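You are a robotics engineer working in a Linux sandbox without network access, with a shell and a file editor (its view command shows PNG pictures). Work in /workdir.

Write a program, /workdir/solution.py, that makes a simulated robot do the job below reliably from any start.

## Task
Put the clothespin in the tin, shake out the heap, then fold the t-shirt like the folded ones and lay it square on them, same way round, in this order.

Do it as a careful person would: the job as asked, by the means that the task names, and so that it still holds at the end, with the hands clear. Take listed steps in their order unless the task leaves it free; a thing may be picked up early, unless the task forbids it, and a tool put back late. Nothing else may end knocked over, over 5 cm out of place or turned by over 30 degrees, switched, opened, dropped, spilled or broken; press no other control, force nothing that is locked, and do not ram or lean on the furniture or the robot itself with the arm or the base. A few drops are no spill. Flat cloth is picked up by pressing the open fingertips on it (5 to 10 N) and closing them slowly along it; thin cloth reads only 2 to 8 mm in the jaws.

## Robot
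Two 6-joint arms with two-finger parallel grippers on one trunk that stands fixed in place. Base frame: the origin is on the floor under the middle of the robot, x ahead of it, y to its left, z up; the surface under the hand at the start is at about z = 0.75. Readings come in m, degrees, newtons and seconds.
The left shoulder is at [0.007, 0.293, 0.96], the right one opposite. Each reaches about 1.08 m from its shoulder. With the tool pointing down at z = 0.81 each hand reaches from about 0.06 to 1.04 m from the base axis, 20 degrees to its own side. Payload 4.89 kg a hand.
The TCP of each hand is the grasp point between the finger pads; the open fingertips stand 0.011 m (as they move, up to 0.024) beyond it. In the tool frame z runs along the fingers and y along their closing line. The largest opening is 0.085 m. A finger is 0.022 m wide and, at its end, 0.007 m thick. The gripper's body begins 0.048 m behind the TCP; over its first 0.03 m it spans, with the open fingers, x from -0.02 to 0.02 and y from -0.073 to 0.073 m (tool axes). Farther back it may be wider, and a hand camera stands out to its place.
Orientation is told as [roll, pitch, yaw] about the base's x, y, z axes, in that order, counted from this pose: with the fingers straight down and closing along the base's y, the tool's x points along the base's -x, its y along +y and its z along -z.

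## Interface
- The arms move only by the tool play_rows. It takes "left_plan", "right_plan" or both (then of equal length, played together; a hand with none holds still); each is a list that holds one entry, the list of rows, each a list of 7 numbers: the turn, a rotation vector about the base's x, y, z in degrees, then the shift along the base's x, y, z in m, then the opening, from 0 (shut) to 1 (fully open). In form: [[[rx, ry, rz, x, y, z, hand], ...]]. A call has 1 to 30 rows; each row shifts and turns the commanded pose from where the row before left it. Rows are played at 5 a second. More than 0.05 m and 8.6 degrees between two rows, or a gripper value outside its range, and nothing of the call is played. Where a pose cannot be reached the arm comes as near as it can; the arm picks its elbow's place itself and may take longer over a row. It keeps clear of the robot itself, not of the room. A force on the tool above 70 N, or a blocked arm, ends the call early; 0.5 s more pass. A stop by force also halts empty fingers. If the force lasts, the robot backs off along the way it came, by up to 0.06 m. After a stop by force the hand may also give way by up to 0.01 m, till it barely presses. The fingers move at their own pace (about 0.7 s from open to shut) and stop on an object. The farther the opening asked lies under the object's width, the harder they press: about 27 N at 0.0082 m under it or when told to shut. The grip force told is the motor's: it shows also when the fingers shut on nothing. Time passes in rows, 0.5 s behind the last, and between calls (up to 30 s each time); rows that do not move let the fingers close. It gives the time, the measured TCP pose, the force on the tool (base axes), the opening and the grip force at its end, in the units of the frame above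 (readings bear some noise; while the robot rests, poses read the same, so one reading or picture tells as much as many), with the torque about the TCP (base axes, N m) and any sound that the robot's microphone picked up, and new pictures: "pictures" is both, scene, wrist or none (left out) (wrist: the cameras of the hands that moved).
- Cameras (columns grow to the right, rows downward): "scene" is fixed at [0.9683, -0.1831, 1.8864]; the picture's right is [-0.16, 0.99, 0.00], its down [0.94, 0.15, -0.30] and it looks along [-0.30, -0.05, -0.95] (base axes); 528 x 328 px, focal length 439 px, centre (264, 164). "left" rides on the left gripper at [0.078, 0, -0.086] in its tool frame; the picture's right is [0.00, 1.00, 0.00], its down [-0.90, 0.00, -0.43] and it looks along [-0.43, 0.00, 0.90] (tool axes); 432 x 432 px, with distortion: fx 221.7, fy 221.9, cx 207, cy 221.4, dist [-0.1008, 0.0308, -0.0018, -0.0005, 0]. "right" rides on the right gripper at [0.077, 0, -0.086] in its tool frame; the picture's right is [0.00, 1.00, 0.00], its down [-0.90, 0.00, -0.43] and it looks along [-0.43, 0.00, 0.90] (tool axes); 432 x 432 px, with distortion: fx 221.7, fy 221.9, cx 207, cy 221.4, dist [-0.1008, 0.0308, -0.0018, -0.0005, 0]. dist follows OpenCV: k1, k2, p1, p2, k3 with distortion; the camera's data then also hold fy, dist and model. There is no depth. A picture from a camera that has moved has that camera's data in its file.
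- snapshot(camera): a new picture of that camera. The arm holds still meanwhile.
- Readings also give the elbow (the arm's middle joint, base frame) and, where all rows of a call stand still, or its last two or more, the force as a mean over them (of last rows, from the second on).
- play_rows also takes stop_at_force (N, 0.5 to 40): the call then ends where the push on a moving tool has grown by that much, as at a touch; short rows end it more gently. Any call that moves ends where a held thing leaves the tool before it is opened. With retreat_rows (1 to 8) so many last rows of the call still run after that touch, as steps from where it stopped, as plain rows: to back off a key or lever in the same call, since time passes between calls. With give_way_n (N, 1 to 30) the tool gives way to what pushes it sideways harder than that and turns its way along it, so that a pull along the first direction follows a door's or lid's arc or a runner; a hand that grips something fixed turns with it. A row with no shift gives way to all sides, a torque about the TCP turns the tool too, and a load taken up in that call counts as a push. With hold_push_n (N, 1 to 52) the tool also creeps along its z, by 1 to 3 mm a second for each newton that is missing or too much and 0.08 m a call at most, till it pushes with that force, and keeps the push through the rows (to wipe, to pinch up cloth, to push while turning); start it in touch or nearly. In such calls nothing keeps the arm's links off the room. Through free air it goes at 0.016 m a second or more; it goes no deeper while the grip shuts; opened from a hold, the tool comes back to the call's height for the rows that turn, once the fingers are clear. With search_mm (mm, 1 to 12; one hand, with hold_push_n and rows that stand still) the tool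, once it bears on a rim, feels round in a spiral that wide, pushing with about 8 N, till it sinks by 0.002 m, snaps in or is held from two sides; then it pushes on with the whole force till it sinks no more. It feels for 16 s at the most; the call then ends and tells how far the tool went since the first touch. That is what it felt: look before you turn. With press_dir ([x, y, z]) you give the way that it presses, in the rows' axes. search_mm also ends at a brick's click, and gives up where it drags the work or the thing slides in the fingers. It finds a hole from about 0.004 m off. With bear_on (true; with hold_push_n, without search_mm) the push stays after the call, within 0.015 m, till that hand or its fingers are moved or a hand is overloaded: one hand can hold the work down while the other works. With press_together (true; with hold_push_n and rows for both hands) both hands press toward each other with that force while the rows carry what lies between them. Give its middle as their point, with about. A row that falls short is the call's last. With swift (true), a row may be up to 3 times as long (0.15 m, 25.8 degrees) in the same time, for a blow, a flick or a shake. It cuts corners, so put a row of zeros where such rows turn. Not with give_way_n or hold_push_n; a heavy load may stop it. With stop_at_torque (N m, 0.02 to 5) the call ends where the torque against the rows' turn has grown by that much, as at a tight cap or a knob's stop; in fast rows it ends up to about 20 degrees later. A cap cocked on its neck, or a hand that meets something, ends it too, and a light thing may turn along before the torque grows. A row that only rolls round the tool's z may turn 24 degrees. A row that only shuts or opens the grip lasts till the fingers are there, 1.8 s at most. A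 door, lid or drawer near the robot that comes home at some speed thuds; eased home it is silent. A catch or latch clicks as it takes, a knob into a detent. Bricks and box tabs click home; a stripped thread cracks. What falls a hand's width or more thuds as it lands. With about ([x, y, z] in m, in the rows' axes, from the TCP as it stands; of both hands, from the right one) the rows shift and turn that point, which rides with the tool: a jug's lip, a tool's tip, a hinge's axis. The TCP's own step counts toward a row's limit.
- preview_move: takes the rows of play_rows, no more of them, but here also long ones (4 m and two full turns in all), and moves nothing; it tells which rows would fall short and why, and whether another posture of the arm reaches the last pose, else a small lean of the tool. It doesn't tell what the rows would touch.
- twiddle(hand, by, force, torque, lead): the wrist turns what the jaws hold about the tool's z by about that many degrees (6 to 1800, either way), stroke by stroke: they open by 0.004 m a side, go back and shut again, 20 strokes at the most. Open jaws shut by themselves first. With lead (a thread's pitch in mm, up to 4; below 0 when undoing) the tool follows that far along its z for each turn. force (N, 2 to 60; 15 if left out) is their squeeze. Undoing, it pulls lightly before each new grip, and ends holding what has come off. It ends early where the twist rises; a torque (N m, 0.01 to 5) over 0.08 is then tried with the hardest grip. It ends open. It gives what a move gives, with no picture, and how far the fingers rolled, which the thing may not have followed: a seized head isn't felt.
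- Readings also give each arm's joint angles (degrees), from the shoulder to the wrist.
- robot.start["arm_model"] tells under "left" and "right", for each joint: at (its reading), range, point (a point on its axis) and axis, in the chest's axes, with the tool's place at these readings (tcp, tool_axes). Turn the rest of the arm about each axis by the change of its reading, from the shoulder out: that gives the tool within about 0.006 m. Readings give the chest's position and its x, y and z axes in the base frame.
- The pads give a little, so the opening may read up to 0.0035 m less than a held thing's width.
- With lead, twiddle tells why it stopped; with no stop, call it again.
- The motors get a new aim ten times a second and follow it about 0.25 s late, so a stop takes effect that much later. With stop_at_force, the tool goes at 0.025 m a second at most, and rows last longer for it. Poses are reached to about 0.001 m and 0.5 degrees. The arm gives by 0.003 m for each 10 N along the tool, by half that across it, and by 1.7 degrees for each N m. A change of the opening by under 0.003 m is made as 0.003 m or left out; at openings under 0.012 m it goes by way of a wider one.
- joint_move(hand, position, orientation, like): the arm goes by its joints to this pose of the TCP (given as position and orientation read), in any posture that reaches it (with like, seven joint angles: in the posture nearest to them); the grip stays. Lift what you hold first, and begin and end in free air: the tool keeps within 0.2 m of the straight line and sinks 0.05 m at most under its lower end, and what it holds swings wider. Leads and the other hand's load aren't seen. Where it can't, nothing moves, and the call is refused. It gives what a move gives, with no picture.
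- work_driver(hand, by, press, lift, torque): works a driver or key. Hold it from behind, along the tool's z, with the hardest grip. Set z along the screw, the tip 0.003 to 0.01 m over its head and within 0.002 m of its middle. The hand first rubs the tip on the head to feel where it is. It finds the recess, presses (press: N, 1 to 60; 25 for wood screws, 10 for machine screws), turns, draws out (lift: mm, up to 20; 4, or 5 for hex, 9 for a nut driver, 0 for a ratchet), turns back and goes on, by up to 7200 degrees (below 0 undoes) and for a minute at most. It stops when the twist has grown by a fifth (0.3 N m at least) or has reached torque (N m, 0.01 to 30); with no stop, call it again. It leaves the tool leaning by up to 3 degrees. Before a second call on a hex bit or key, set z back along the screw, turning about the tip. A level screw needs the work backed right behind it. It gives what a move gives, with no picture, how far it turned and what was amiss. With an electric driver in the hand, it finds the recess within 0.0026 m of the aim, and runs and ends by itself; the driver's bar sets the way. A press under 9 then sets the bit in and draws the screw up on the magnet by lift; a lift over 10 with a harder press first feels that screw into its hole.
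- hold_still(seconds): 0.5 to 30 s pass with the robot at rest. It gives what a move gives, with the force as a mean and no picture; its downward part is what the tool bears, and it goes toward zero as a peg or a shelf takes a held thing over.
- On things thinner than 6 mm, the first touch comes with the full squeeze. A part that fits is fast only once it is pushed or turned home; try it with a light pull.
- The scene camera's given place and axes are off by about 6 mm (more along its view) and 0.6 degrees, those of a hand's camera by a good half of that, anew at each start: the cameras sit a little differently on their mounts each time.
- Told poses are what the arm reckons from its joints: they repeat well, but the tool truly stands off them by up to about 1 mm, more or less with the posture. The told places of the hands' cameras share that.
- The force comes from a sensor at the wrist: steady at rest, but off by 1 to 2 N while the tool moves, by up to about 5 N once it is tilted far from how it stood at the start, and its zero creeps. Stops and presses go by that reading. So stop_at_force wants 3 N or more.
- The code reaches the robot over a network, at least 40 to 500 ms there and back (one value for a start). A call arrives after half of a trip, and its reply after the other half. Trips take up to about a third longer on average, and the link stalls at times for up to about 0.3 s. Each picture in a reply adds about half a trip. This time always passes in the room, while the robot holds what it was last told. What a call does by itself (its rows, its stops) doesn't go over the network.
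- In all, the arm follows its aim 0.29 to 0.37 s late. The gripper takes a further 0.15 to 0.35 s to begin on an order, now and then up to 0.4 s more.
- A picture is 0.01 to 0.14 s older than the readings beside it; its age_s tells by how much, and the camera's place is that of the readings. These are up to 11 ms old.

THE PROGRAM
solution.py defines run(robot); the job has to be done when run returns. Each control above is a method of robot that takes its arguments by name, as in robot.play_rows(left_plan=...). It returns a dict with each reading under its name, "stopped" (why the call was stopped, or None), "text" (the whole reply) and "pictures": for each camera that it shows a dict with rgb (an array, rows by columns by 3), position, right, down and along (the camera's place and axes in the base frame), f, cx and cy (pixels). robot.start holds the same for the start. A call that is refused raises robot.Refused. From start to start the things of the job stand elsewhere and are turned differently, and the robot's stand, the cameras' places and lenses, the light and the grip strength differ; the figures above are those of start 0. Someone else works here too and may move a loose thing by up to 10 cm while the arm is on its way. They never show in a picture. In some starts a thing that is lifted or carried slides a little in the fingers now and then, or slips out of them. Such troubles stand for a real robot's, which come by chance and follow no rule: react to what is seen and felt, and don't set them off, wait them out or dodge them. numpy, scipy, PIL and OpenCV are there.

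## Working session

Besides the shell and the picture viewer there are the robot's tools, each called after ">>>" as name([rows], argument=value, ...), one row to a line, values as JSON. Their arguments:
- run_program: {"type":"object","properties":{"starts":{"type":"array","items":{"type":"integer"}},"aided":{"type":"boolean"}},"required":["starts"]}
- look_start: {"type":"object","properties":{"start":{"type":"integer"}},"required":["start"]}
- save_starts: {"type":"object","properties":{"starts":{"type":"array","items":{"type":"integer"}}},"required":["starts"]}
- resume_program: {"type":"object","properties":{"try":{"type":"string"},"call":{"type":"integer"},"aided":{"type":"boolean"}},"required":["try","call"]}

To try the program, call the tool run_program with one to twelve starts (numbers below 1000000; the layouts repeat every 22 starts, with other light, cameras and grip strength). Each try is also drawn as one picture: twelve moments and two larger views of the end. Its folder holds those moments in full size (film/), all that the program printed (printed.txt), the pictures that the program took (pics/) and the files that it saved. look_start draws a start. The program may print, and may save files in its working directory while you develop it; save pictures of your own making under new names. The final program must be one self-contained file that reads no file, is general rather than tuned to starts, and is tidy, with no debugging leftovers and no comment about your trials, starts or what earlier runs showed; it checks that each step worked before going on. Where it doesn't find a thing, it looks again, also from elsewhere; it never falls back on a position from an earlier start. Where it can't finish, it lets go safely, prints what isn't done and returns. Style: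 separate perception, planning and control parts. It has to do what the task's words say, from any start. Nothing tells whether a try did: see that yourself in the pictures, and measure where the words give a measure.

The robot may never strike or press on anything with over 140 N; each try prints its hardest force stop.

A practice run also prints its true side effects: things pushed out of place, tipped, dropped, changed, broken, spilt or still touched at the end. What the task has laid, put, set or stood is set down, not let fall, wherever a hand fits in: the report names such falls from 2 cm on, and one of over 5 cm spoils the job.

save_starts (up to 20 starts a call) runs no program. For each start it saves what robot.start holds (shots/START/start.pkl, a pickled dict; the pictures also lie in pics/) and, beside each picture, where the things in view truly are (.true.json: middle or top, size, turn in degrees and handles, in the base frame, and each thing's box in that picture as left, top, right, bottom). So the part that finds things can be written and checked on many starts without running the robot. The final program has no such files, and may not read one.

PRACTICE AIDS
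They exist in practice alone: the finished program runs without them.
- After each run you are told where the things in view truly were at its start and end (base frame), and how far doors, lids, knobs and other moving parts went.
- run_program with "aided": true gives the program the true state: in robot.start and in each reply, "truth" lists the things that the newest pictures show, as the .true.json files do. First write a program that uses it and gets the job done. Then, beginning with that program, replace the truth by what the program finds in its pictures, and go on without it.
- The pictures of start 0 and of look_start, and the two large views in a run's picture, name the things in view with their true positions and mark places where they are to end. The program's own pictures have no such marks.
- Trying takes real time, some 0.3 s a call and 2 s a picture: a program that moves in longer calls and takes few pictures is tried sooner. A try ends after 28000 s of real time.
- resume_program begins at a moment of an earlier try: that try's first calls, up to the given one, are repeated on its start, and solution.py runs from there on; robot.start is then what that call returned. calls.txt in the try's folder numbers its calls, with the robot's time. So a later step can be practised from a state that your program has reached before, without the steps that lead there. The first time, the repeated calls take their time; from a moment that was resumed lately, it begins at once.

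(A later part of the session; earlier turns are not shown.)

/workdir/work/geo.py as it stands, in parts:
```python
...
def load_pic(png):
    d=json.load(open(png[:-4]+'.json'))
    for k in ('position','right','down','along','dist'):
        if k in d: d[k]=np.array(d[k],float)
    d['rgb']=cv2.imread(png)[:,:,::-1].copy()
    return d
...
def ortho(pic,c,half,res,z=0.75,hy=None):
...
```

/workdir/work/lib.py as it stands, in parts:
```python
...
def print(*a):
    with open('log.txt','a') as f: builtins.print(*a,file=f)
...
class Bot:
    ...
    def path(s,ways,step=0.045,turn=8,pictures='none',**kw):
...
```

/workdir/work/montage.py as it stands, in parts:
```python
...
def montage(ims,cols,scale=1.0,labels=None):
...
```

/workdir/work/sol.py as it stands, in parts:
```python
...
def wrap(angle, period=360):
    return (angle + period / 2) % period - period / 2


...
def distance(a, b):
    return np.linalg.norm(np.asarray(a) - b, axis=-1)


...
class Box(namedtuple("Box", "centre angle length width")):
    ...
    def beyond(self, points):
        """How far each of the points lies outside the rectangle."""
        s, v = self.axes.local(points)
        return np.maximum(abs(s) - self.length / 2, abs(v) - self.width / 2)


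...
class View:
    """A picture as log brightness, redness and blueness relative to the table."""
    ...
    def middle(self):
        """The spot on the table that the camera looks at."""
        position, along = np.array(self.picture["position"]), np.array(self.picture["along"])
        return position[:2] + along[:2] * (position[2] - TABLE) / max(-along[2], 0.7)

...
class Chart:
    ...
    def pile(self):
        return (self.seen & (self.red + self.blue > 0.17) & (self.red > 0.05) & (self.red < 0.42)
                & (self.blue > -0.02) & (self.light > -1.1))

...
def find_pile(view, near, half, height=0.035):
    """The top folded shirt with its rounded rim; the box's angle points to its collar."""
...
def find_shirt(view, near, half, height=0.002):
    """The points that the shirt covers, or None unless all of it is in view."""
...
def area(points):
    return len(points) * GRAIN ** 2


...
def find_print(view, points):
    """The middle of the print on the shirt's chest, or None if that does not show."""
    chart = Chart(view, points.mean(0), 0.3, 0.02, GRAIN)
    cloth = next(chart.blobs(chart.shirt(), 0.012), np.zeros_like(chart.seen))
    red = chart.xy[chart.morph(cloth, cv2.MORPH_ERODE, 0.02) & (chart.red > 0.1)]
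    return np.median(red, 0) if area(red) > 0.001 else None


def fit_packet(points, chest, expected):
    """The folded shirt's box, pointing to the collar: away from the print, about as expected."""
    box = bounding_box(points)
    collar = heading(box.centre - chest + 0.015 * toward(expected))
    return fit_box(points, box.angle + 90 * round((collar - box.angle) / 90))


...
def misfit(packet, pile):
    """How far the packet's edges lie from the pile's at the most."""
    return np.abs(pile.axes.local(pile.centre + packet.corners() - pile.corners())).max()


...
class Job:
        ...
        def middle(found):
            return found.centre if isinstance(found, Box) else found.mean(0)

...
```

```bash
cd /workdir; sed -n 1110,1700p work/sol.py
```

```text
        return paths, rows

    def previews_well(self, routes):
        """Whether the robot's own preview finds every pose of the routes in reach."""
        rows = self.rows(routes, 1.0, 150)[1]
        plans = {hand + "_plan": [hand_rows[:30].tolist()] for hand, hand_rows in rows.items()}
        return "fall short" not in self.robot.preview_move(**plans)["text"]

    def first_in_reach(self, plans):
        """The moves of the first plan that previews well, or None."""
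        for moves in plans:
            if any(distance(move.touch[:3], bar[:3]) < 0.01 and distance(move.touch, bar) < 8
                   for move in moves.values() for bar in self.barred):
                continue
            routes = {hand: [rest_pose(hand), move.hover, move.touch, move.shut, *move.carry,
                             *move.leave[-2:]] for hand, move in moves.items()}
            for hand, route in list(routes.items()):
                away = waiting_pose(OTHER[hand], moves[hand])
                routes.setdefault(OTHER[hand], [rest_pose(OTHER[hand])] + [away] * len(route[1:]))
            if self.previews_well(routes):
                return moves
        return None

    def follow(self, routes, step=0.045, turn=8.0, **options):
        """Takes the hands through their poses together; tells whether they got to the end."""
        paths, rows = self.rows(routes, step, turn)
        if step > 0.05:
            options["swift"] = True
        for first in range(0, max(map(len, rows.values())), 30):
            plans = {hand + "_plan": [r[first:first + 30].tolist()] for hand, r in rows.items()}
            self.reply = self.robot.play_rows(**plans, pictures="none", **options)
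            arrived = not self.reply["stopped"]
            for hand, path in paths.items():
                aim = path[min(first + 30, len(path) - 1)]
                now = self.measured(hand, aim[GAP])
                arrived &= distance(now[:3], aim[:3]) < 0.015
                pressing = arrived and self.force(hand)[2] > 2.5
                self.sent[hand] = aim if pressing else now
            if not arrived:
                return False
        return True

    def progress(self, routes):
        """The index of the poses that the hands are nearest to."""
        return sum(distance(np.array(route)[:, :3], self.sent[hand][:3])
                   for hand, route in routes.items()).argmin()

    def draw(self, routes, step=0.045):
        """Follows the routes to their ends, even if something slips from the fingers on the way."""
        for _ in range(4):
            if self.follow(routes, step):
                return
            if "left the tool" not in (self.reply["stopped"] or ""):
                break
            index = self.progress(routes)
            routes = {hand: route[index:] for hand, route in routes.items()}
        raise Trouble("the hands were held up")

    def travel(self, goals):
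        """Takes both empty hands through free air to their goals."""
        for _ in range(3):
            for legs in itertools.islice(plan_travel(self.sent, goals), 12):
                now, routes = dict(self.sent), {hand: [] for hand in SIDE}
                for leg in legs:
                    leg = thinned(now, leg)
                    count = max(map(len, leg.values()))
                    for hand in SIDE:
                        routes[hand].extend(leg.get(hand, [now[hand]] * count))
                        now[hand] = routes[hand][-1]
                if self.previews_well(routes):
                    if self.follow(routes, 0.12, 22):
                        return
                    break
            else:
                self.go_home()
        raise Trouble("the hands cannot get there")

    def go_home(self):
        """Takes the arms by their joints to their rest poses, from wherever they are stuck."""
        self.follow({hand: [raised(self.sent[hand])] for hand in SIDE})
        for hand in sorted(SIDE, key=lambda hand: -SIDE[hand] * self.sent[hand][1]):
            self.reply = self.robot.joint_move(
                hand=hand, position=rest_pose(hand)[:3].tolist(), orientation=[0, 0, 0],
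                like=list(self.robot.start[hand + "_joint angles"]))
            self.sent[hand] = self.measured(hand, self.opening(hand))

    def approach(self, hand, goal):
        self.travel({hand: goal, OTHER[hand]: rest_pose(OTHER[hand], goal)})

    def look(self, target, height):
        plan = plan_look(target, height)
        if not plan:
            raise Trouble("no camera gets a view of the spot")
        hand, goal = plan
        self.travel({hand: goal, OTHER[hand]: rest_pose(OTHER[hand], target)})
        return self.view(hand)

    def feel_height(self, spot):
        """Touches down on the spot and gives its height over the table."""
        poses = np.array([pose(spot, height) for height in (0.11, 0)])
        hand = min(SIDE, key=lambda hand: (eased(hand, poses) is None,
                                           distance(spot, arm_base(hand))))
        above, below = nudged(hand, poses)
        self.approach(hand, above)
        self.follow({hand: [below]}, stop_at_force=4)
        height = self.measured(hand, OPEN)[2] - TABLE
        self.draw({hand: [above]})
        return height

    def slide(self, hand, poses):
        """Presses the open fingertips on the cloth and takes it along through the poses."""
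        self.approach(hand, moved(poses[0], up=0.08))
        self.draw({hand: [moved(poses[0], up=up) for up in (0.02, 0.008, 0.002)]})
        up = 0.002 + np.clip((self.force(hand)[2] - 10) * GIVE, -0.006, 0.015)
        self.draw({hand: moved(poses, up=up)})
        self.draw({hand: [moved(self.sent[hand], up=0.08)]})

    def push(self, hand, poses):
        """Comes down with care at the second pose, then goes through the others."""
        self.approach(hand, poses[0])
        if not self.follow({hand: poses[1:2]}, stop_at_force=6):
            raise Trouble("there is no room for the fingers beside the pile")
        self.draw({hand: poses[2:]}, 0.025)

    def holds(self, hand):
        return self.sent[hand][GAP] == 0 and self.opening(hand) > 0.0009

    def pinch(self, moves, least=0.0012, press=6.5):
        """Presses the open fingertips on the cloth, sweeps the outer one in; tells if they hold."""
        goals = {hand: move.hover for hand, move in moves.items()}
        for hand, move in moves.items():
            goals.setdefault(OTHER[hand], waiting_pose(OTHER[hand], move))
        self.travel(goals)
        if not all(shows_edge(self.view(hand), move.grip) for hand, move in moves.items()):
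            return False
        empty = dict(moves)
        for attempt in range(3):
            inward = {hand: -0.004 * attempt * toward(move.grip.heading)
                      for hand, move in empty.items()}
            descents = {hand: [moved(move.touch, inward[hand], up) for up in (0.015, 0.005, 0)]
                        for hand, move in empty.items()}
            if not self.follow(descents):
                highest = max(empty, key=lambda hand: self.sent[hand][2] - empty[hand].touch[2])
                self.barred.append(empty[highest].touch)
                break
            routes = {}
            for hand, move in empty.items():
                up = np.clip((self.force(hand)[2] - press - 2 * attempt) * GIVE, -0.004, 0.01)
                routes[hand] = straight(moved(move.touch, inward[hand], up),
                                        moved(move.shut, inward[hand], up + 0.001), 3)
            self.draw(routes)
            empty = {hand: move for hand, move in empty.items()
                     if self.opening(hand) < (0.0012 if attempt else least)}
            if not empty:
                return True
            self.draw({hand: [moved(move.touch, inward[hand], up) for up in (0.008, 0.02)]
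                       for hand, move in empty.items()})
        self.let_go()
        return False

    def carry(self, routes, step=0.04):
        if not self.follow(routes, step) or not all(map(self.holds, routes)):
            raise Trouble("the load slipped or the hands were held up")

    def lay(self, moves, step, last_return):
        """Carries the pinched cloth and lets go of it; tells whether it went all the way.

        If it slips no later than at the pose of the last return, it is laid back instead.
        """
        routes = {hand: move.carry for hand, move in moves.items()}
        if not self.follow(routes, step):
            index = self.progress(routes)
            if index <= last_return and not all(map(self.holds, moves)):
                self.draw({hand: way_back(hand, moves[hand], index) for hand in moves}, step)
                return False
            self.draw({hand: route[index:] for hand, route in routes.items()}, step)
        self.draw({hand: move.leave for hand, move in moves.items()})
        return True

    def pull_taut(self):
        """Parts the hands till the cloth between them pulls, then eases off; gives the span."""
        way = toward(heading(self.sent["left"] - self.sent["right"]))
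        more = (0.52 - distance(self.sent["left"][:2], self.sent["right"][:2])) / 2
        self.follow({hand: [moved(self.sent[hand], SIDE[hand] * more * way)] for hand in SIDE},
                    stop_at_force=3)
        self.draw({hand: [moved(self.sent[hand], -SIDE[hand] * 0.01 * way)] for hand in SIDE})
        return distance(self.sent["left"][:2], self.sent["right"][:2])

    def shake(self, strokes):
        """Shakes the hanging cloth; the strokes are (forward, upward) from where the hands are."""
        way = toward(heading(self.sent["left"] - self.sent["right"]) - 90)
        self.follow({hand: nudged(hand, [moved(self.sent[hand], s * way, up) for s, up in strokes])
                     for hand in SIDE}, 0.145, 22)

    def let_go(self):
        """Sets down whatever the hands hold and lifts them clear."""
        full = list(filter(self.holds, SIDE))
        if full:
            self.follow({hand: [moved(self.sent[hand], up=TABLE + 0.015 - self.sent[hand][2])]
                         for hand in full}, stop_at_force=6)
        self.follow({hand: [moved(self.sent[hand], up=0.003, gap=0.04)] * 2
                     + [raised(self.sent[hand], 0.04)] for hand in SIDE})


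# ----------------------------------------------------------------------------------------- job

class Job:
    LOOKOUTS = [(0.6, 0.0), (0.6, -0.45), (0.6, 0.45), (0.4, -0.3), (0.4, 0.6), (0.85, -0.3),
                (0.85, 0.3), (0.7, -0.75), (0.7, 0.75), (0.4, 0.1)]

    def __init__(self, robot):
        self.arms = Arms(robot)
        self.views = [View(picture, self.arms.opening(camera) if camera in SIDE else None)
                      for camera, picture in robot.start["pictures"].items()]
        self.pile = self.pile_home = self.pile_top = self.floorplan = None
        self.shirt_at = self.collar = None
        self.hangs = []

    def locate(self, name, finder, height, near=None, colour=None):
        """Finds a thing and measures it from above; gives what was found and that view."""
        def middle(found):
            return found.centre if isinstance(found, Box) else found.mean(0)

        def sightings():
            if near is not None:
                yield near
            recent = self.views[:-7:-1]
            lookouts = ([self.look(np.array(spot), 0.55)] for spot in self.LOOKOUTS)
            for views in itertools.chain([recent], lookouts):
                for view in views:
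                    found = finder(view, view.middle(), 0.7)
                    if found is not None:
                        yield middle(found)
                for view in views if colour else ():
                    yield from (spot for spot in glimpses(view, *colour)
                                if all(distance(spot, other) > 0.1 for other in tried))

        tried = []
        for spot in sightings():
            tried.append(spot)
            for rise in (0, 0.1):
                if not plan_look(spot, height + rise):
                    break
                view = self.look(spot, height + rise)
                found = finder(view, spot, 0.42)
                if found is not None and (rise or distance(middle(found), spot) < 0.08):
                    return found, view
                spot = spot if found is None else middle(found)
        raise Trouble(name + " is nowhere to be seen")

    def look(self, spot, height):
        self.views.append(self.arms.look(spot, height))
        return self.views[-1]

    def see_peg(self, near=None):
        return self.locate("the clothespin", find_peg, 0.33, near)[0]

    def see_tin(self, near=None):
        return self.locate("the tin", find_tin, 0.33, near, (Chart.tin, 0.003))

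    def see_pile(self, near=None):
        return self.locate("the pile", find_pile, 0.38, near, (Chart.pile, 0.012))[0]

    def see_shirt(self, height=0.52, level=0.002):
        points, view = self.locate("the t-shirt", functools.partial(find_shirt, height=level),
                                   height, self.shirt_at, (Chart.shirt, 0.01))
        self.shirt_at = points.mean(0)
        return points, view

    def attempt(self, step, tries):
        """Repeats a step till it gives a result; after trouble the hands let go first."""
        reason = "it does not work out"
        for _ in range(tries):
            try:
                result = step()
                if result:
                    return result
            except (Trouble, ValueError, self.arms.robot.Refused) as trouble:
                print("trouble:", trouble)  # dbg
                reason = trouble
                self.arms.let_go()
        raise Trouble(reason)

    def pick_peg(self, tin):
        """Grips the clothespin; gives the hand, its pose there and its pose in the tin."""
        arms, peg = self.arms, self.see_peg()
        for _ in range(4):
            hand, take, put = plan_peg(peg, tin)
            arms.approach(hand, moved(take, up=0.09, gap=OPEN))
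            expected, close_up = peg.centre, find_peg(arms.view(hand), peg.centre, 0.2)
            peg = close_up or self.see_peg(expected)
            if distance(peg.centre, expected) < 0.015:
                break
        else:
            raise Trouble("the clothespin does not stay in its place")
        take[:2] = peg.centre
        if not close_up:
            arms.approach(hand, moved(take, up=0.09, gap=OPEN))
        if tin.beyond(peg.centre) < 0.04:    # the fingers open only below the tin's rim
            arms.follow({hand: [moved(take, up=up, gap=0) for up in (0.08, 0.055)]})
            arms.follow({hand: [moved(take, up=0.02, gap=0)]}, stop_at_force=3)
            arms.follow({hand: [moved(arms.sent[hand], up=0.002, gap=take[GAP])] * 3})
        else:
            arms.follow({hand: [moved(take, up=0.022)]})
        arms.follow({hand: [take]}, stop_at_force=6)
        higher = max(arms.sent[hand][2] - take[2], 0)
        take, put = moved(take, up=higher, gap=0), moved(put, up=higher)
        arms.follow({hand: [take]})
        if not 0.01 < arms.opening(hand) < 0.025:
            raise Trouble("the fingers missed the clothespin")
        return hand, take, put

    def put_peg_in_tin(self):
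        """Carries the clothespin just over the tin's rim, so that it could not fall far."""
        arms = self.arms
        tin, view = self.see_tin()
        if shows_peg_in(view, tin) and not shows_peg_on_rim(view, tin):
            return True
        hand, take, put = self.pick_peg(tin)
        lifted = moved(take, up=0.052)
        arms.carry({hand: [lifted, moved(put, up=0.046)]})
        if not shows_tin_at(arms.view(hand), tin):
            arms.carry({hand: nudged(hand, [moved(put, up=0.25)])})
            tin = find_tin(arms.view(hand), tin.centre, 0.25)
            if tin is None:
                arms.carry({hand: [lifted]})
                raise Trouble("the tin is no longer where it was")
            put[:2] = tin.centre
            put[YAW] += wrap(tin.angle - put[YAW], 180)
            arms.carry({hand: [moved(put, up=0.046)]})
        arms.follow({hand: [moved(put, up=-0.002)]}, stop_at_force=5)
        arms.follow({hand: [moved(arms.sent[hand], gap=0.032)]})
        arms.follow({hand: [moved(put, up=0.08, gap=0.032)]})
        tin, view = self.see_tin(tin.centre)
        return shows_peg_in(view, tin)

    def survey(self):
        """Measures the pile and maps the free table between it and the heap."""
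        first = len(self.views)
        self.pile = self.see_pile()
        self.pile_top = self.arms.feel_height(self.pile.centre)
        print("pile", self.pile, self.pile_top)  # dbg
        self.see_shirt(0.45)
        between = self.shirt_at + np.outer((0.6, 0.3), self.pile.centre - self.shirt_at)
        for spot in (*between + (0.2, 0), between.mean(0)):
            self.look(spot, 0.5)
        self.floorplan = Floorplan(self.views[first:], between.mean(0))
        return True

    def hang_and_lay(self, moves, strokes):
        """Lifts the pinched cloth, shakes it out and draws it down on the table."""
        arms = self.arms
        arms.draw({hand: move.carry[:HANG + 1] for hand, move in moves.items()}, 0.04)
        left, right = (moves[hand].carry[-1, :2] for hand in SIDE)
        taut = 0
        if all(map(arms.holds, SIDE)):
            taut = arms.pull_taut() - distance(left, right)
        if all(map(arms.holds, SIDE)):
            arms.shake(strokes)

        def parted(hand, poses, wider):
            shift = np.multiply.outer(toward(heading(left - right)), SIDE[hand] * wider / 2)
            return nudged(hand, poses + np.pad(shift.T, ((0, 0), (0, 5))))

        lays = {hand: move.carry[HANG + 1:] for hand, move in moves.items()}
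        wider = np.full(len(lays["left"]), taut if all(map(arms.holds, SIDE)) else -0.1)
        wider[-1] = min(wider[-1], 0.03)
        self.shirt_at = np.mean([lay[[-3, -1], :2] for lay in lays.values()], (0, 1))
        arms.draw({hand: parted(hand, lay, wider) for hand, lay in lays.items()}, 0.048)
        arms.draw({hand: parted(hand, move.leave, wider[-1:]) for hand, move in moves.items()})

    def move_cloth(self, plans, **pinch):
        """Makes the first of the moves that is in reach; tells whether the cloth came along."""
        moves = self.arms.first_in_reach(plans)
        if not moves:
            raise Trouble("the hands do not reach the cloth")
        return self.arms.pinch(moves, **pinch) and self.arms.lay(moves, 0.035, 2)

    def open_out(self):
        """Gives the box of the shirt's body if it lies flat on its face; else works toward that."""
        points, view = self.see_shirt(level=self.level() + 0.002)
        if (self.pile.beyond(points) < 0).mean() > 0.1:
            self.move_cloth(plan_take_off(points, self.pile, self.pile_top, self.floorplan))
            return None
        found = find_hem(points)
        print("area", area(points), "hem", found and found[0])  # dbg
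        if found and (self.hangs[-1:] != ["hem"] or area(points) > 0.112):
            hem, *corners = found
            body = fit_box(points, hem.angle, (0.08, 0.52))
            face_up = area(points) > 0.112 and find_print(view, points) is not None
            again = self.hangs.count("hem")
            print("body", body, area(points) / body.length / body.width, face_up)  # dbg
            if not face_up and lies_flat(points, body, max(0.99 - 0.01 * again, 0.95)):
                return body
            kind, strokes = "hem", FLAP + BOUNCE if again % 2 else BOUNCE
            plans = plan_hang_by_hem(hem, corners, face_up, self.floorplan)
        else:
            ends, again = far_ends(points), self.hangs.count("ends")
            if again >= 2:
                ends[again % 2] = third_end(points, ends)
            kind, strokes = "ends", FLAP
            plans = plan_hang_by_ends(points, ends, self.floorplan)
        moves = self.arms.first_in_reach(plans)
        if not moves:
            self.move_cloth(plan_tug(points, self.floorplan))
        elif self.arms.pinch(moves, 0.0018):
            self.hangs.append(kind)
            self.hang_and_lay(moves, strokes)
        return None

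    def fold_side(self, body, side):
        """Tells whether this side is turned in with its sleeve; else works toward that."""
        points, _ = self.see_shirt(level=0.008)
        half_width = self.pile.width / 2 - 0.003
        bulge = np.percentile(side * body.axes.local(points)[1], 99.7) - half_width
        print("bulge", bulge)  # dbg
        if bulge < 0.013:
            return True
        self.move_cloth(plan_side_fold(points, body.axes, side, half_width, self.floorplan))
        return False

    def fold_across(self, body):
        """Turns the shoulders over onto the hem; tells whether they came along."""
        points, _ = self.see_shirt(level=0.008)
        strip = fit_box(points, body.angle)
        print("strip", strip, area(points) / strip.length / strip.width)  # dbg
        if abs(strip.width + 0.01 - self.pile.width) > 0.035 or strip.length < body.length - 0.04:
            raise Trouble("the sides are not folded straight")
        plans = plan_cross_fold(points, strip, self.pile.length + 0.012, self.floorplan)
        folded = self.move_cloth(plans, least=0.0015, press=8.5)
        if folded:
            self.shirt_at, self.collar = strip.axes.at(-0.12), strip.angle + 180
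        return folded

    def fold(self):
        body = self.attempt(self.open_out, 8)
        self.hangs = []
        for side in (1, -1):
            self.attempt(functools.partial(self.fold_side, body, side), 7)
        self.attempt(functools.partial(self.fold_across, body), 4)

    def level(self):
        """The height of what the shirt lies on."""
        return self.pile_top if self.pile.beyond(self.shirt_at) < 0 else 0.0

    def see_packet(self):
        """The box of the folded shirt and its untidiness; it has to lie chest up, fit to lift."""
        points, view = self.see_shirt(0.4, self.level() + 0.018)
        chest = find_print(view, points)
        if chest is not None:
            packet = fit_packet(points, chest, self.collar)
            flaw = untidiness(points, packet, self.pile)
            print("packet", packet, area(points) / packet.length / packet.width, np.percentile(packet.beyond(points), 99.9), flaw)  # dbg
            if flaw < 1.7:
                return packet, flaw
        raise Trouble("the t-shirt is not folded neatly")

    def shift_pile(self, goal):
        """Pushes the pile to the goal, with the shirt if that lies on it, and finds it again."""
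        self.pile_home = self.pile_home or self.pile
        loaded, offset = self.level() > 0, self.pile.centre - self.shirt_at
        self.arms.push(*plan_push(self.pile, goal))
        if loaded:
            self.shirt_at = goal.centre
            self.see_shirt(0.4, self.pile_top + 0.018)
            self.pile = self.pile._replace(centre=self.shirt_at + offset)
        else:
            self.pile = self.see_pile(goal.centre)

    def restore_pile(self):
        """Pushes the pile back if it was drawn nearer; tells whether it is in its place."""
        def away():
            return self.pile_home and distance(self.pile.centre, self.pile_home.centre) > 0.028

        if away():
            self.shift_pile(self.pile_home)
        return not away()

    def line_up(self):
        """Turns the packet and draws the pile nearer till both hands can stack; gives the moves."""
        for room in (0.008, 0.008, 0.016, 0.024, 0.024):
            packet, _ = self.see_packet()
            pile = self.pile = self.see_pile(self.pile.centre)
            print("pile", pile)  # dbg
            if abs(wrap(packet.angle - pile.angle)) < 15:
                moves = self.arms.first_in_reach(plan_stacking(packet, 0, pile, self.pile_top))
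                if moves:
                    return moves
            turned, drawn = choose_stacking(self.floorplan, packet, pile, self.pile_top, room)
            if misfit(packet, turned) > 0.015:
                self.shirt_at, self.collar = turned.centre, turned.angle
                self.arms.slide(*plan_twist(packet, turned))
            if misfit(pile, drawn) > 0.015:
                self.shift_pile(drawn)
        raise Trouble("the hands do not reach both the t-shirt and the pile")

    def transfer(self, moves):
        """Lifts the packet onto the pile; tells whether it got there."""
        arms = self.arms
        arrived = arms.pinch(moves, 0.003) and arms.lay(moves, 0.03, len(PEEL_PROFILE) + 1)
        if arrived:
            self.shirt_at = self.pile.centre
        return arrived

    def stack(self):
        """Lays the packet on the pile, and lifts it again if it is neat but does not lie square."""
        if not self.level() and not self.transfer(self.line_up()):
            raise Trouble("the fingers do not keep hold of the folded t-shirt")
        for lifts_left in (2, 1, 0):
            packet, flaw = self.see_packet()
            print("misfit", misfit(packet, self.pile))  # dbg
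            if flaw > 1.3 or not self.level():
                break
            if misfit(packet, self.pile) < (0.023 if lifts_left else 0.026):
                return True
            plans = plan_stacking(packet, self.pile_top, self.pile, self.pile_top)
            moves = lifts_left and self.arms.first_in_reach(plans)
            if moves:
                self.transfer(moves)
        raise Trouble("the t-shirt does not lie neatly on the pile")

    def fold_and_stack(self):
        self.restore_pile()
        self.fold()
        return self.attempt(self.stack, 3)

    def withdraw(self):
        self.arms.travel({hand: rest_pose(hand) for hand in SIDE})
        return True


def run(robot):
    job = Job(robot)

    def done(name, step, tries):
        try:
            return job.attempt(step, tries)
        except (Trouble, robot.Refused) as trouble:
            print(f"Not done: {name} ({trouble}).")
            return False

    shirt = "shaking out, folding and stacking the t-shirt"
    if not done("putting the clothespin in the tin", job.put_peg_in_tin, 6):
        print(f"Not done: {shirt}.")
    elif done(shirt, job.survey, 3):
        done(shirt, job.fold_and_stack, 3)
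        done("pushing the pile back to its place", job.restore_pile, 3)
    done("taking the hands clear", job.withdraw, 2)
```

```bash
cd /workdir; ls runs/064_start312; ls runs/064_start312/pics | tail -20; tail -25 runs/064_start312/calls.txt | cut -c1-200; python3 - <<'E'
import sys,glob; sys.path.insert(0,'/workdir/work')
from geo import *
for f in sorted(glob.glob('/workdir/runs/064_start312/pics/*.png'))[-12:]:
    p=load_pic(f); print(f.split('/')[-1],p['position'],p['along'])
E
cat work/geo.py | head -60
```

```text
calls.txt
film
film.png
pics
printed.txt
solution.py
162_left.json
162_left.png
170_left.json
170_left.png
173_right.json
173_right.png
181_right.json
181_right.png
185_left.json
185_left.png
188_right.json
188_right.png
192_left.json
192_left.png
193_right.json
193_right.png
202_right.json
202_right.png
210_right.json
210_right.png
159 257.0 s preview_move
160 259.5 s play_rows
161 259.7 s snapshot
162 260.4 s preview_move
163 260.6 s preview_move
164 263.4 s play_rows
165 263.6 s snapshot
166 263.9 s snapshot
167 265.7 s play_rows
168 267.1 s play_rows
169 274.0 s play_rows
170 276.0 s play_rows
171 278.7 s play_rows
172 278.9 s preview_move
173 281.5 s play_rows
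174 281.7 s snapshot
175 282.1 s preview_move
176 284.4 s play_rows
177 289.2 s play_rows
178 292.1 s play_rows
179 292.3 s preview_move
180 294.8 s play_rows
181 295.0 s snapshot
182 295.4 s preview_move
183 296.9 s play_rows
157_left.png [0.4897 0.1114 1.2708] [ 0.3157  0.0044 -0.9489]
161_right.png [ 0.2726 -0.011   0.9394] [ 0.0477  0.4278 -0.9027]
162_left.png [0.2985 0.2821 0.9403] [-0.0478 -0.4254 -0.9037]
170_left.png [0.6042 0.1004 1.1491] [ 0.3191  0.0032 -0.9478]
173_right.png [ 0.3451 -0.2162  1.1295] [ 0.319  -0.0043 -0.9477]
181_right.png [ 0.349  -0.1766  1.1294] [ 0.3229  0.0045 -0.9464]
185_left.png [0.6271 0.102  1.1513] [ 3.194e-01  1.000e-04 -9.477e-01]
188_right.png [ 0.3399 -0.1813  1.1288] [ 0.319  -0.0036 -0.9478]
192_left.png [0.5264 0.2879 0.9122] [-0.0297 -0.7101 -0.7035]
193_right.png [ 0.5435 -0.0651  0.9264] [-0.1765  0.5531 -0.8142]
202_right.png [ 0.3405 -0.1792  1.1499] [ 0.3186  0.0044 -0.9479]
210_right.png [ 0.3469 -0.2164  1.1495] [ 3.171e-01 -7.000e-04 -9.484e-01]
import numpy as np, cv2, json, pickle
def load_pic(png):
    d=json.load(open(png[:-4]+'.json'))
    for k in ('position','right','down','along','dist'):
        if k in d: d[k]=np.array(d[k],float)
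    d['rgb']=cv2.imread(png)[:,:,::-1].copy()
    return d
def project(pic,P):
    P=np.asarray(P,float)
    d=P-pic['position']
    z=d@pic['along']; z=np.where(z<1e-3,1e-3,z)
    x=d@pic['right']/z; y=d@pic['down']/z
    if pic.get('dist') is not None:
        k1,k2,p1,p2,k3=pic['dist']; r2=x*x+y*y
        s=1+k1*r2+k2*r2*r2+k3*r2**3
        x,y=x*s+2*p1*x*y+p2*(r2+2*x*x), y*s+p1*(r2+2*y*y)+2*p2*x*y
    return np.stack([pic['cx']+pic['f']*x,pic['cy']+pic.get('fy',pic['f'])*y],-1)
def ortho(pic,c,half,res,z=0.75,hy=None):
    "top view: up = +x, left = +y"
    hy=hy or half
    xs=c[0]+half-np.arange(int(2*half/res))*res
    ys=c[1]+hy-np.arange(int(2*hy/res))*res
    X,Y=np.meshgrid(xs,ys,indexing='ij')
    uv=project(pic,np.stack([X,Y,np.full_like(X,z)],-1)).astype(np.float32)
    return cv2.remap(pic['rgb'],uv[...,0],uv[...,1],cv2.INTER_CUBIC)
```

```bash
cd /workdir; python3 - <<'E'
import sys,glob; sys.path.insert(0,'/workdir/work')
from geo import *; from sol import *
for f in sorted(glob.glob('/workdir/runs/064_start312/pics/*.png'))[-8:]:
    p=load_pic(f); v=View(p,0.085); pts=find_shirt(v,v.middle(),0.42,0.059); b=find_pile(v,v.middle(),0.42)
    print(f.split('/')[-1],v.middle(),None if pts is None else pts.mean(0),b)
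E
```

```text
173_right.png [ 0.47284137 -0.21792191] None Box(centre=array([ 0.34554924, -0.21770096]), angle=np.float64(-3.314983736005388), length=np.float64(0.22975757013176168), width=np.float64(0.1925207442612033))
181_right.png [ 0.4784466  -0.17479601] None Box(centre=array([ 0.33898658, -0.18051609]), angle=np.float64(3.1799168055262896), length=np.float64(0.23066890334519602), width=np.float64(0.192672330025713))
185_left.png [0.76234873 0.10204234] [0.62586468 0.10165652] None
188_right.png [ 0.4673923  -0.18273878] None Box(centre=array([ 0.33882512, -0.18047204]), angle=np.float64(3.1620500600055834), length=np.float64(0.2302146019583196), width=np.float64(0.1935022072326405))
192_left.png [0.51955232 0.12417829] None None
193_right.png [0.5052605  0.05473154] None None
202_right.png [ 0.47491095 -0.17734373] [ 0.34447771 -0.17557172] None
210_right.png [ 0.48047386 -0.21669487] [ 0.33935628 -0.19923455] None
```

```bash
cd /workdir; cat > work/judge.py <<'E'
"judge.py run: measures the last packet against the pile as last seen, from the run's pictures"
import sys,glob,re,os; sys.path.insert(0,'/workdir/work')
from geo import *; from montage import montage; from sol import *
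S=int(os.environ.get('S',300)); N=int(os.environ.get('N',4))
ims=[];lab=[]
for a in sys.argv[1:]:
  for d in sorted(glob.glob('/workdir/runs/'+a+'*')):
    fs=sorted(glob.glob(d+'/pics/*.png'))[::-1]; pile=None; packs=[]
    for f in fs[:16]:
        p=load_pic(f)
        if not 1.08<p['position'][2]<1.3: continue
        c=p['position'][:2]
        v=View(p,0.085); b=find_pile(v,c,0.42)
        if b is not None and distance(b.centre,c)<0.13: pile=b; break
        pts=find_shirt(v,c,0.42,0.059)
        if pts is not None: packs.append((p,v,pts))
    out=d.split('/')[-1]+' %d calls '%len(open(d+'/calls.txt').readlines())
    if packs and pile is not None:
        for p,v,pts in (packs[-1],packs[0])[:len(packs)]:
            ch=find_print(v,pts)
            if ch is None: out+=' no print'; continue
            k=fit_packet(pts,ch,pile.angle)
            out+='| %.3f x %.3f fill %.3f out %.3f turn %.1f '%(k.length,k.width,area(pts)/k.length/k.width,np.percentile(k.beyond(pts),99.9),wrap(k.angle-pile.angle))
            if p is packs[-1][0]: out+='misfit %.3f pile %.3f x %.3f '%(misfit(k,pile),pile.length,pile.width)
        c=pts.mean(0)
    else: p=load_pic(fs[0]); c=p['position'][:2]
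    print(out,open(d+'/printed.txt').read()[:200].strip())
    im=ortho(p,c,0.15,0.001,0.80)[:,:,::-1].copy(); im=np.clip(im*(215/np.percentile(im,95)),0,255).astype(np.uint8)
    ims.append(cv2.resize(im,(S,S),interpolation=cv2.INTER_AREA)); lab.append(d.split('start')[-1])
cv2.imwrite('/workdir/work/o.png',montage(ims,min(N,len(ims)),1,lab))
E
python3 work/judge.py 064
```

```text
064_start311 548 calls  Not done: shaking out, folding and stacking the t-shirt (there is no place where both hands reach the shirt and the pile).
064_start312 183 calls | 0.228 x 0.213 fill 0.952 out 0.006 turn -3.7 misfit 0.021 pile 0.230 x 0.193 | 0.228 x 0.211 fill 0.951 out 0.006 turn -13.5  
064_start314 182 calls | 0.222 x 0.188 fill 0.962 out 0.007 turn -2.7 misfit 0.010 pile 0.228 x 0.191 | 0.219 x 0.188 fill 0.966 out 0.006 turn -7.0  
064_start315 152 calls | 0.227 x 0.186 fill 0.988 out 0.006 turn 0.2 misfit 0.005 pile 0.230 x 0.191  
064_start316 166 calls | 0.226 x 0.193 fill 0.978 out 0.008 turn -3.1 misfit 0.010 pile 0.230 x 0.193 | 0.227 x 0.193 fill 0.976 out 0.008 turn -7.8  
064_start317 166 calls | 0.237 x 0.202 fill 0.968 out 0.006 turn 2.6 misfit 0.020 pile 0.230 x 0.192  
064_start318 166 calls | 0.219 x 0.179 fill 0.995 out 0.007 turn -2.3 misfit 0.013 pile 0.225 x 0.189 | 0.219 x 0.179 fill 0.992 out 0.006 turn -7.7  
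064_start319 183 calls | 0.224 x 0.186 fill 0.983 out 0.004 turn -1.2 misfit 0.007 pile 0.229 x 0.192 | 0.224 x 0.185 fill 0.991 out 0.004 turn -5.6  
064_start320 169 calls | 0.215 x 0.183 fill 0.979 out 0.005 turn 2.5 misfit 0.011 pile 0.225 x 0.188 | 0.216 x 0.183 fill 0.979 out 0.005 turn -3.7  
064_start321 188 calls | 0.229 x 0.194 fill 0.977 out 0.006 turn 4.5 misfit 0.011 pile 0.230 x 0.193 | 0.229 x 0.192 fill 0.987 out 0.006 turn -1.5  
064_start322 210 calls | 0.224 x 0.185 fill 0.974 out 0.005 turn 2.6 misfit 0.011 pile 0.228 x 0.192 | 0.225 x 0.183 fill 0.984 out 0.006 turn -8.5  
064_start323 155 calls | 0.220 x 0.184 fill 0.991 out 0.007 turn -3.3 misfit 0.014 pile 0.226 x 0.189  
```

View /workdir/work/o.png

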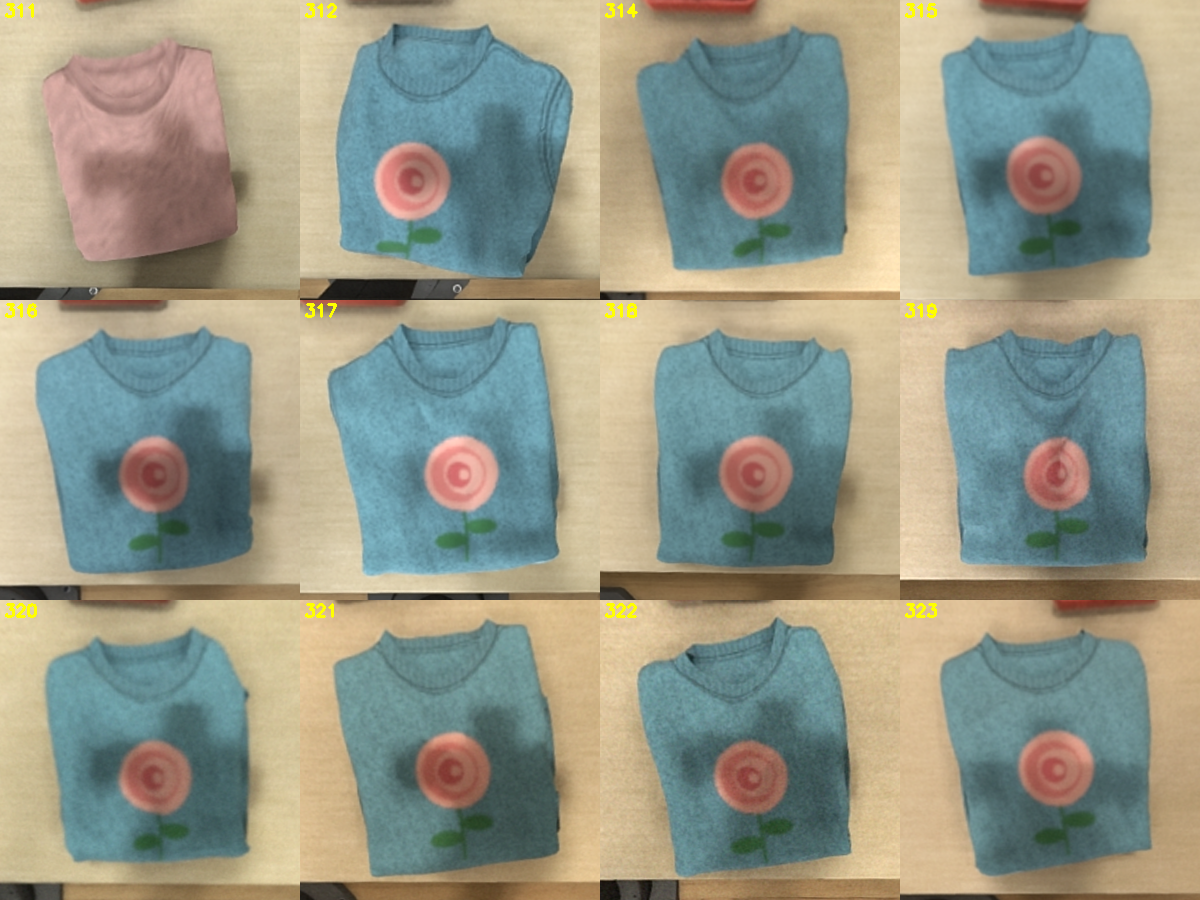

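```bash
cd /workdir; cat > work/tops.py <<'E'
"tops.py RUN_startS [a b]: every view from above, laid out, in order"
import sys,glob,os; sys.path.insert(0,'/workdir/work')
from geo import *; from montage import montage
d='/workdir/runs/'+sys.argv[1]; a,b=(int(x) for x in sys.argv[2:4]) if len(sys.argv)>2 else (0,9999)
H=float(os.environ.get('H',0.3)); S=int(os.environ.get('S',240)); N=int(os.environ.get('N',5))
ims=[];lab=[]
for f in sorted(glob.glob(d+'/pics/*.png')):
    n=int(os.path.basename(f)[:3])
    if not a<=n<=b or 'scene' in f: continue
    p=load_pic(f)
    if p['position'][2]<1.05: continue
    c=p['position'][:2]
    im=ortho(p,c,H,2*H/S/2,0.755)[:,:,::-1].copy(); im=np.clip(im*(215/np.percentile(im,95)),0,255).astype(np.uint8)
    ims.append(cv2.resize(im,(S,S),interpolation=cv2.INTER_AREA)); lab.append('%d %.2f %.2f'%(n,*c))
cv2.imwrite('/workdir/work/o.png',montage(ims,min(N,len(ims)),1,lab)); print(len(ims))
E
S=200 N=6 python3 work/tops.py 064_start311 30 330
```

```text
24
```

View /workdir/work/o.png

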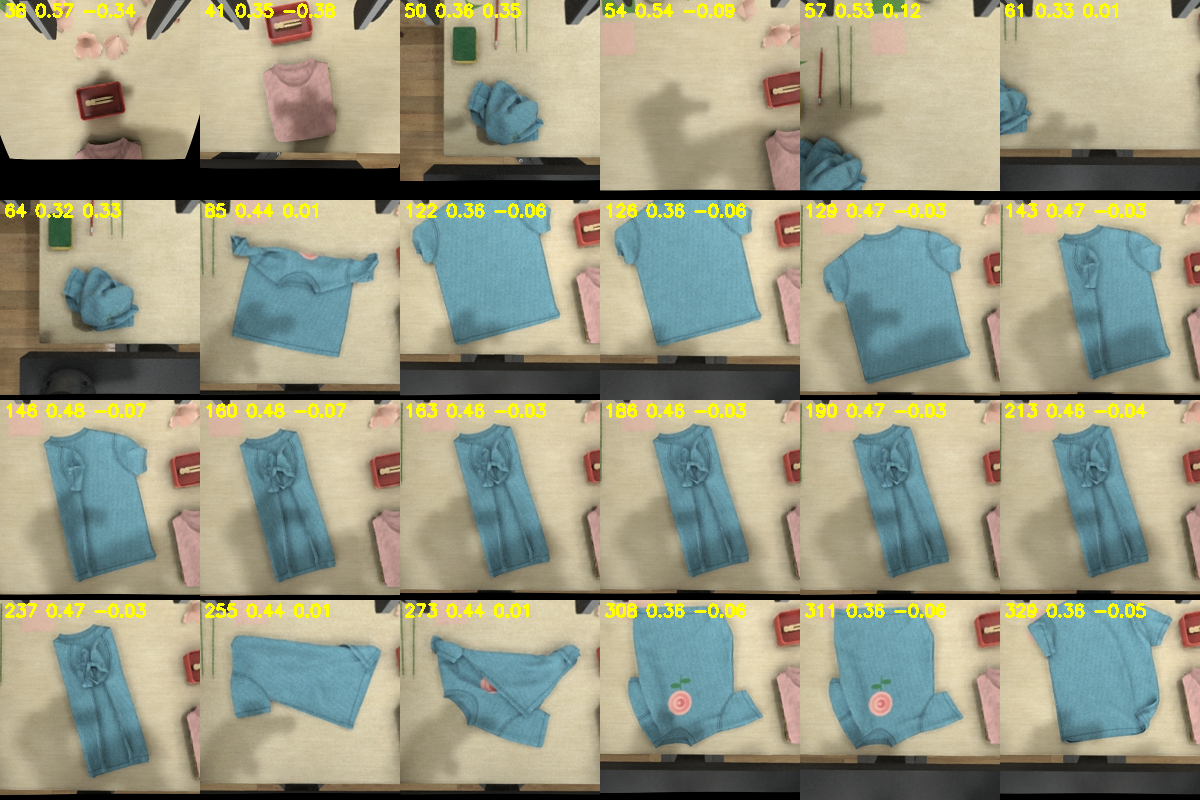

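```bash
cd /workdir; awk '{print $1,$2,$4}' runs/064_start311/calls.txt | sed -n 85,240p | awk '{printf "%s:%s ",$1,substr($3,1,4)}'; echo; S=200 N=6 python3 work/tops.py 064_start311 329 999; cat work/wrap_exp.py; cat work/exp.py | head -80
```

```text
85:prev 86:prev 87:prev 88:prev 89:play 90:snap 91:snap 92:play 93:play 94:play 95:play 96:play 97:play 98:play 99:play 100:prev 101:play 102:snap 103:prev 104:play 105:snap 106:prev 107:play 108:snap 109:prev 110:prev 111:play 112:snap 113:snap 114:play 115:play 116:play 117:play 118:prev 119:play 120:snap 121:prev 122:play 123:snap 124:prev 125:prev 126:play 127:snap 128:snap 129:play 130:play 131:play 132:play 133:prev 134:play 135:snap 136:prev 137:play 138:snap 139:prev 140:prev 141:prev 142:prev 143:prev 144:prev 145:prev 146:prev 147:prev 148:prev 149:prev 150:prev 151:prev 152:prev 153:prev 154:prev 155:prev 156:prev 157:play 158:prev 159:play 160:snap 161:play 162:prev 163:play 164:snap 165:prev 166:prev 167:prev 168:prev 169:prev 170:prev 171:prev 172:prev 173:prev 174:prev 175:prev 176:prev 177:prev 178:prev 179:prev 180:prev 181:prev 182:prev 183:play 184:prev 185:play 186:snap 187:prev 188:prev 189:prev 190:prev 191:prev 192:prev 193:prev 194:prev 195:prev 196:prev 197:prev 198:prev 199:prev 200:prev 201:prev 202:prev 203:prev 204:prev 205:play 206:play 207:prev 208:play 209:snap 210:prev 211:prev 212:play 213:snap 214:snap 215:play 216:play 217:play 218:play 219:play 220:play 221:play 222:play 223:prev 224:play 225:snap 226:prev 227:prev 228:play 229:snap 230:snap 231:play 232:play 233:play 234:play 235:play 236:play 237:play 238:play 239:prev 240:play 
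32
import sys; sys.path.insert(0,'/workdir/work')
import harness, exp
def run(robot): harness.launch(robot, exp.run)
import sol, numpy as np, os, json, fcntl, cv2
from sol import *
def take():
    with open('/workdir/work/queue.txt','r+') as f:
        fcntl.flock(f,fcntl.LOCK_EX); L=f.read().strip().split('\n'); f.seek(0); f.truncate(); f.write('\n'.join(L[1:])+'\n')
    return L[0]
shots=[]
def keep(im): shots.append(cv2.resize(im[:,:,::-1],(432,432))); cv2.imwrite('shots.png',np.hstack(shots))
def snap(arms,cam): keep(arms.robot.snapshot(camera=cam)['pictures'][cam]['rgb'])
def watch(arms,target,z,frm,hand='left'):
    opts=[]
    for a in range(-60,61,10):
      for lean in(80,70,60,50):
        for d in(0.25,0.3,0.2,0.36):
          for yo in(0,180,90,-90):
            way=toward(frm+a); xy=target+d*way
            p=pose(xy,z-TABLE+d/np.tan(np.radians(lean)),unwound(hand,xy,frm+a+yo),-way*lean,OPEN)
            opts.append((abs(a)/30+(80-lean)/20+abs(d-0.25)*10+abs(yo)/200,p))
    for c,p in sorted(opts,key=lambda o:o[0]):
        if not Postures(hand,p[None]).fits[0]: continue
        r=plan_leg(arms.sent,{hand:p})
        if r: arms.follow(thinned(arms.sent,r),0.12,22); return
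def j141(job):
    job.pile=Box(np.array([0.502,-0.068]),6,0.212,0.175); job.pile_top=0.040; job.shirt_at=np.array([0.542,0.273])
    return Box(np.array([0.542,0.273]),190.7,0.218,0.195)
def st(job,packet,**k):
    for n,v in k.items(): setattr(sol,n,v)
    job.stack(packet,Axes(packet.centre,packet.angle).at(-0.09))
    for v in job.views[-3:]: keep(v.picture['rgb'])
def run(robot):
    line=take(); sol.print('variant',line); job=Job(robot); arms=job.arms
    eval(line)
def st2(job,packet,pile,**k):
    for n,v in k.items(): setattr(sol,n,v)
    job.move_cloth(plan_stacking(packet,pile,job.pile_top),0.03)
    job.shirt_at=pile.centre; job.see_packet(pile.angle,job.pile_top); keep(job.views[-1].picture['rgb'])
def k141(job):
    j141(job); return Box(np.array([0.641,0.29]),9.04,0.221,0.191), Box(np.array([0.501,-0.068]),5.94,0.214,0.177)
def press_slide(job,hand,a,b,top,yaw,force=10,step=0.045):
    arms=job.arms
    poses=np.array([pose(a,top,yaw,gap=0.08),pose(b,top,yaw,gap=0.08)])
    arms.travel({hand: moved(poses[0], up=0.08),OTHER[hand]: rest_pose(OTHER[hand], poses[0])})
    arms.follow({hand: [moved(poses[0], up=up) for up in (0.02, 0.008, 0.002)]})
    up = 0.002 + np.clip((arms.force(hand)[2] - force) * GIVE, -0.012, 0.015)
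    arms.follow({hand: moved(poses, up=up)},step)
    arms.follow({hand: [moved(arms.sent[hand], up=0.08)]})
def push(job,hand,box,way,dist,step=0.03,half=None):
    arms=job.arms; w=toward(way); half=half or box.width/2+0.007
    yaw=unwound(hand,box.centre,way+180)      # camera behind
    if abs(wrap(yaw))>120: yaw=unwound(hand,box.centre,way)
    a=pose(box.centre-(half+0.011+0.02)*w,0.008,yaw,10*w,gap=OPEN); b=moved(a,(dist+0.02)*w)
    a,b=nudged(hand,[a,b])
    arms.travel({hand: moved(a, up=0.1),OTHER[hand]: rest_pose(OTHER[hand], a)})
    arms.follow({hand:[moved(a,up=0.03),a]}); arms.follow({hand:[b]},step); arms.follow({hand:[moved(b,-0.02*w),moved(b,-0.02*w,0.1)]})
def pilemove(job,mode):
    pile=job.see_pile(); sol.print('pile',pile); keep(job.views[-1].picture['rgb'])
    for sg in (1,-1):
        if mode=='press': press_slide(job,'right',pile.centre,pile.centre+sg*np.array([0.0,0.25]),0.042,0)
        else: push(job,'right',pile,pile.angle+sg*90,0.25)
        pile=job.see_pile(pile.centre+sg*np.array([0,0.25])); sol.print('pile',pile); keep(job.views[-1].picture['rgb'])
def base(job,pile,at,top=0.041):
    job.pile=Box(np.array(pile[:2]),pile[2],0.229,0.191); job.pile_top=top; job.shirt_at=np.array(at)
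def cross(job,angle,arc=0.75,step=0.035,shape=1.0,lean=30,cap=1):
    def fr(grip,crease,landing):
        radius, along = crease.local(grip.point)
        shares = np.linspace(0, 1, 7)[1:]
        poses = [pose(crease.at(radius * np.cos(np.pi * t), along),
                  0.004 + (landing - 0.004) * t + min(cap,arc * radius * np.sin(np.pi * t**shape)),
                  grip.heading, lean * t * toward(crease.angle), 0) for t in shares]
        return Route(np.array(poses), 1 - 2 * shares)
    sol.fold_route=fr
    points,_=job.see_shirt(level=0.008); strip=fit_box(points,angle); sol.print('strip',strip)
    moves=job.arms.first_in_reach(plan_cross_fold(points,strip,0.233))
    job.arms.pinch(moves)
    job.arms.draw({h:m.carry for h,m in moves.items()},step)
    job.arms.draw({h:m.leave for h,m in moves.items()})
    job.shirt_at=strip.axes.at(-0.12); job.see_packet()
def pegonly(job): sol.print("result",job.attempt(job.put_peg_in_tin,3))
def beside(job,gap,ang=0):
    arms=job.arms; tin,_=job.see_tin(); hand,take,put=job.pick_peg(tin)
```

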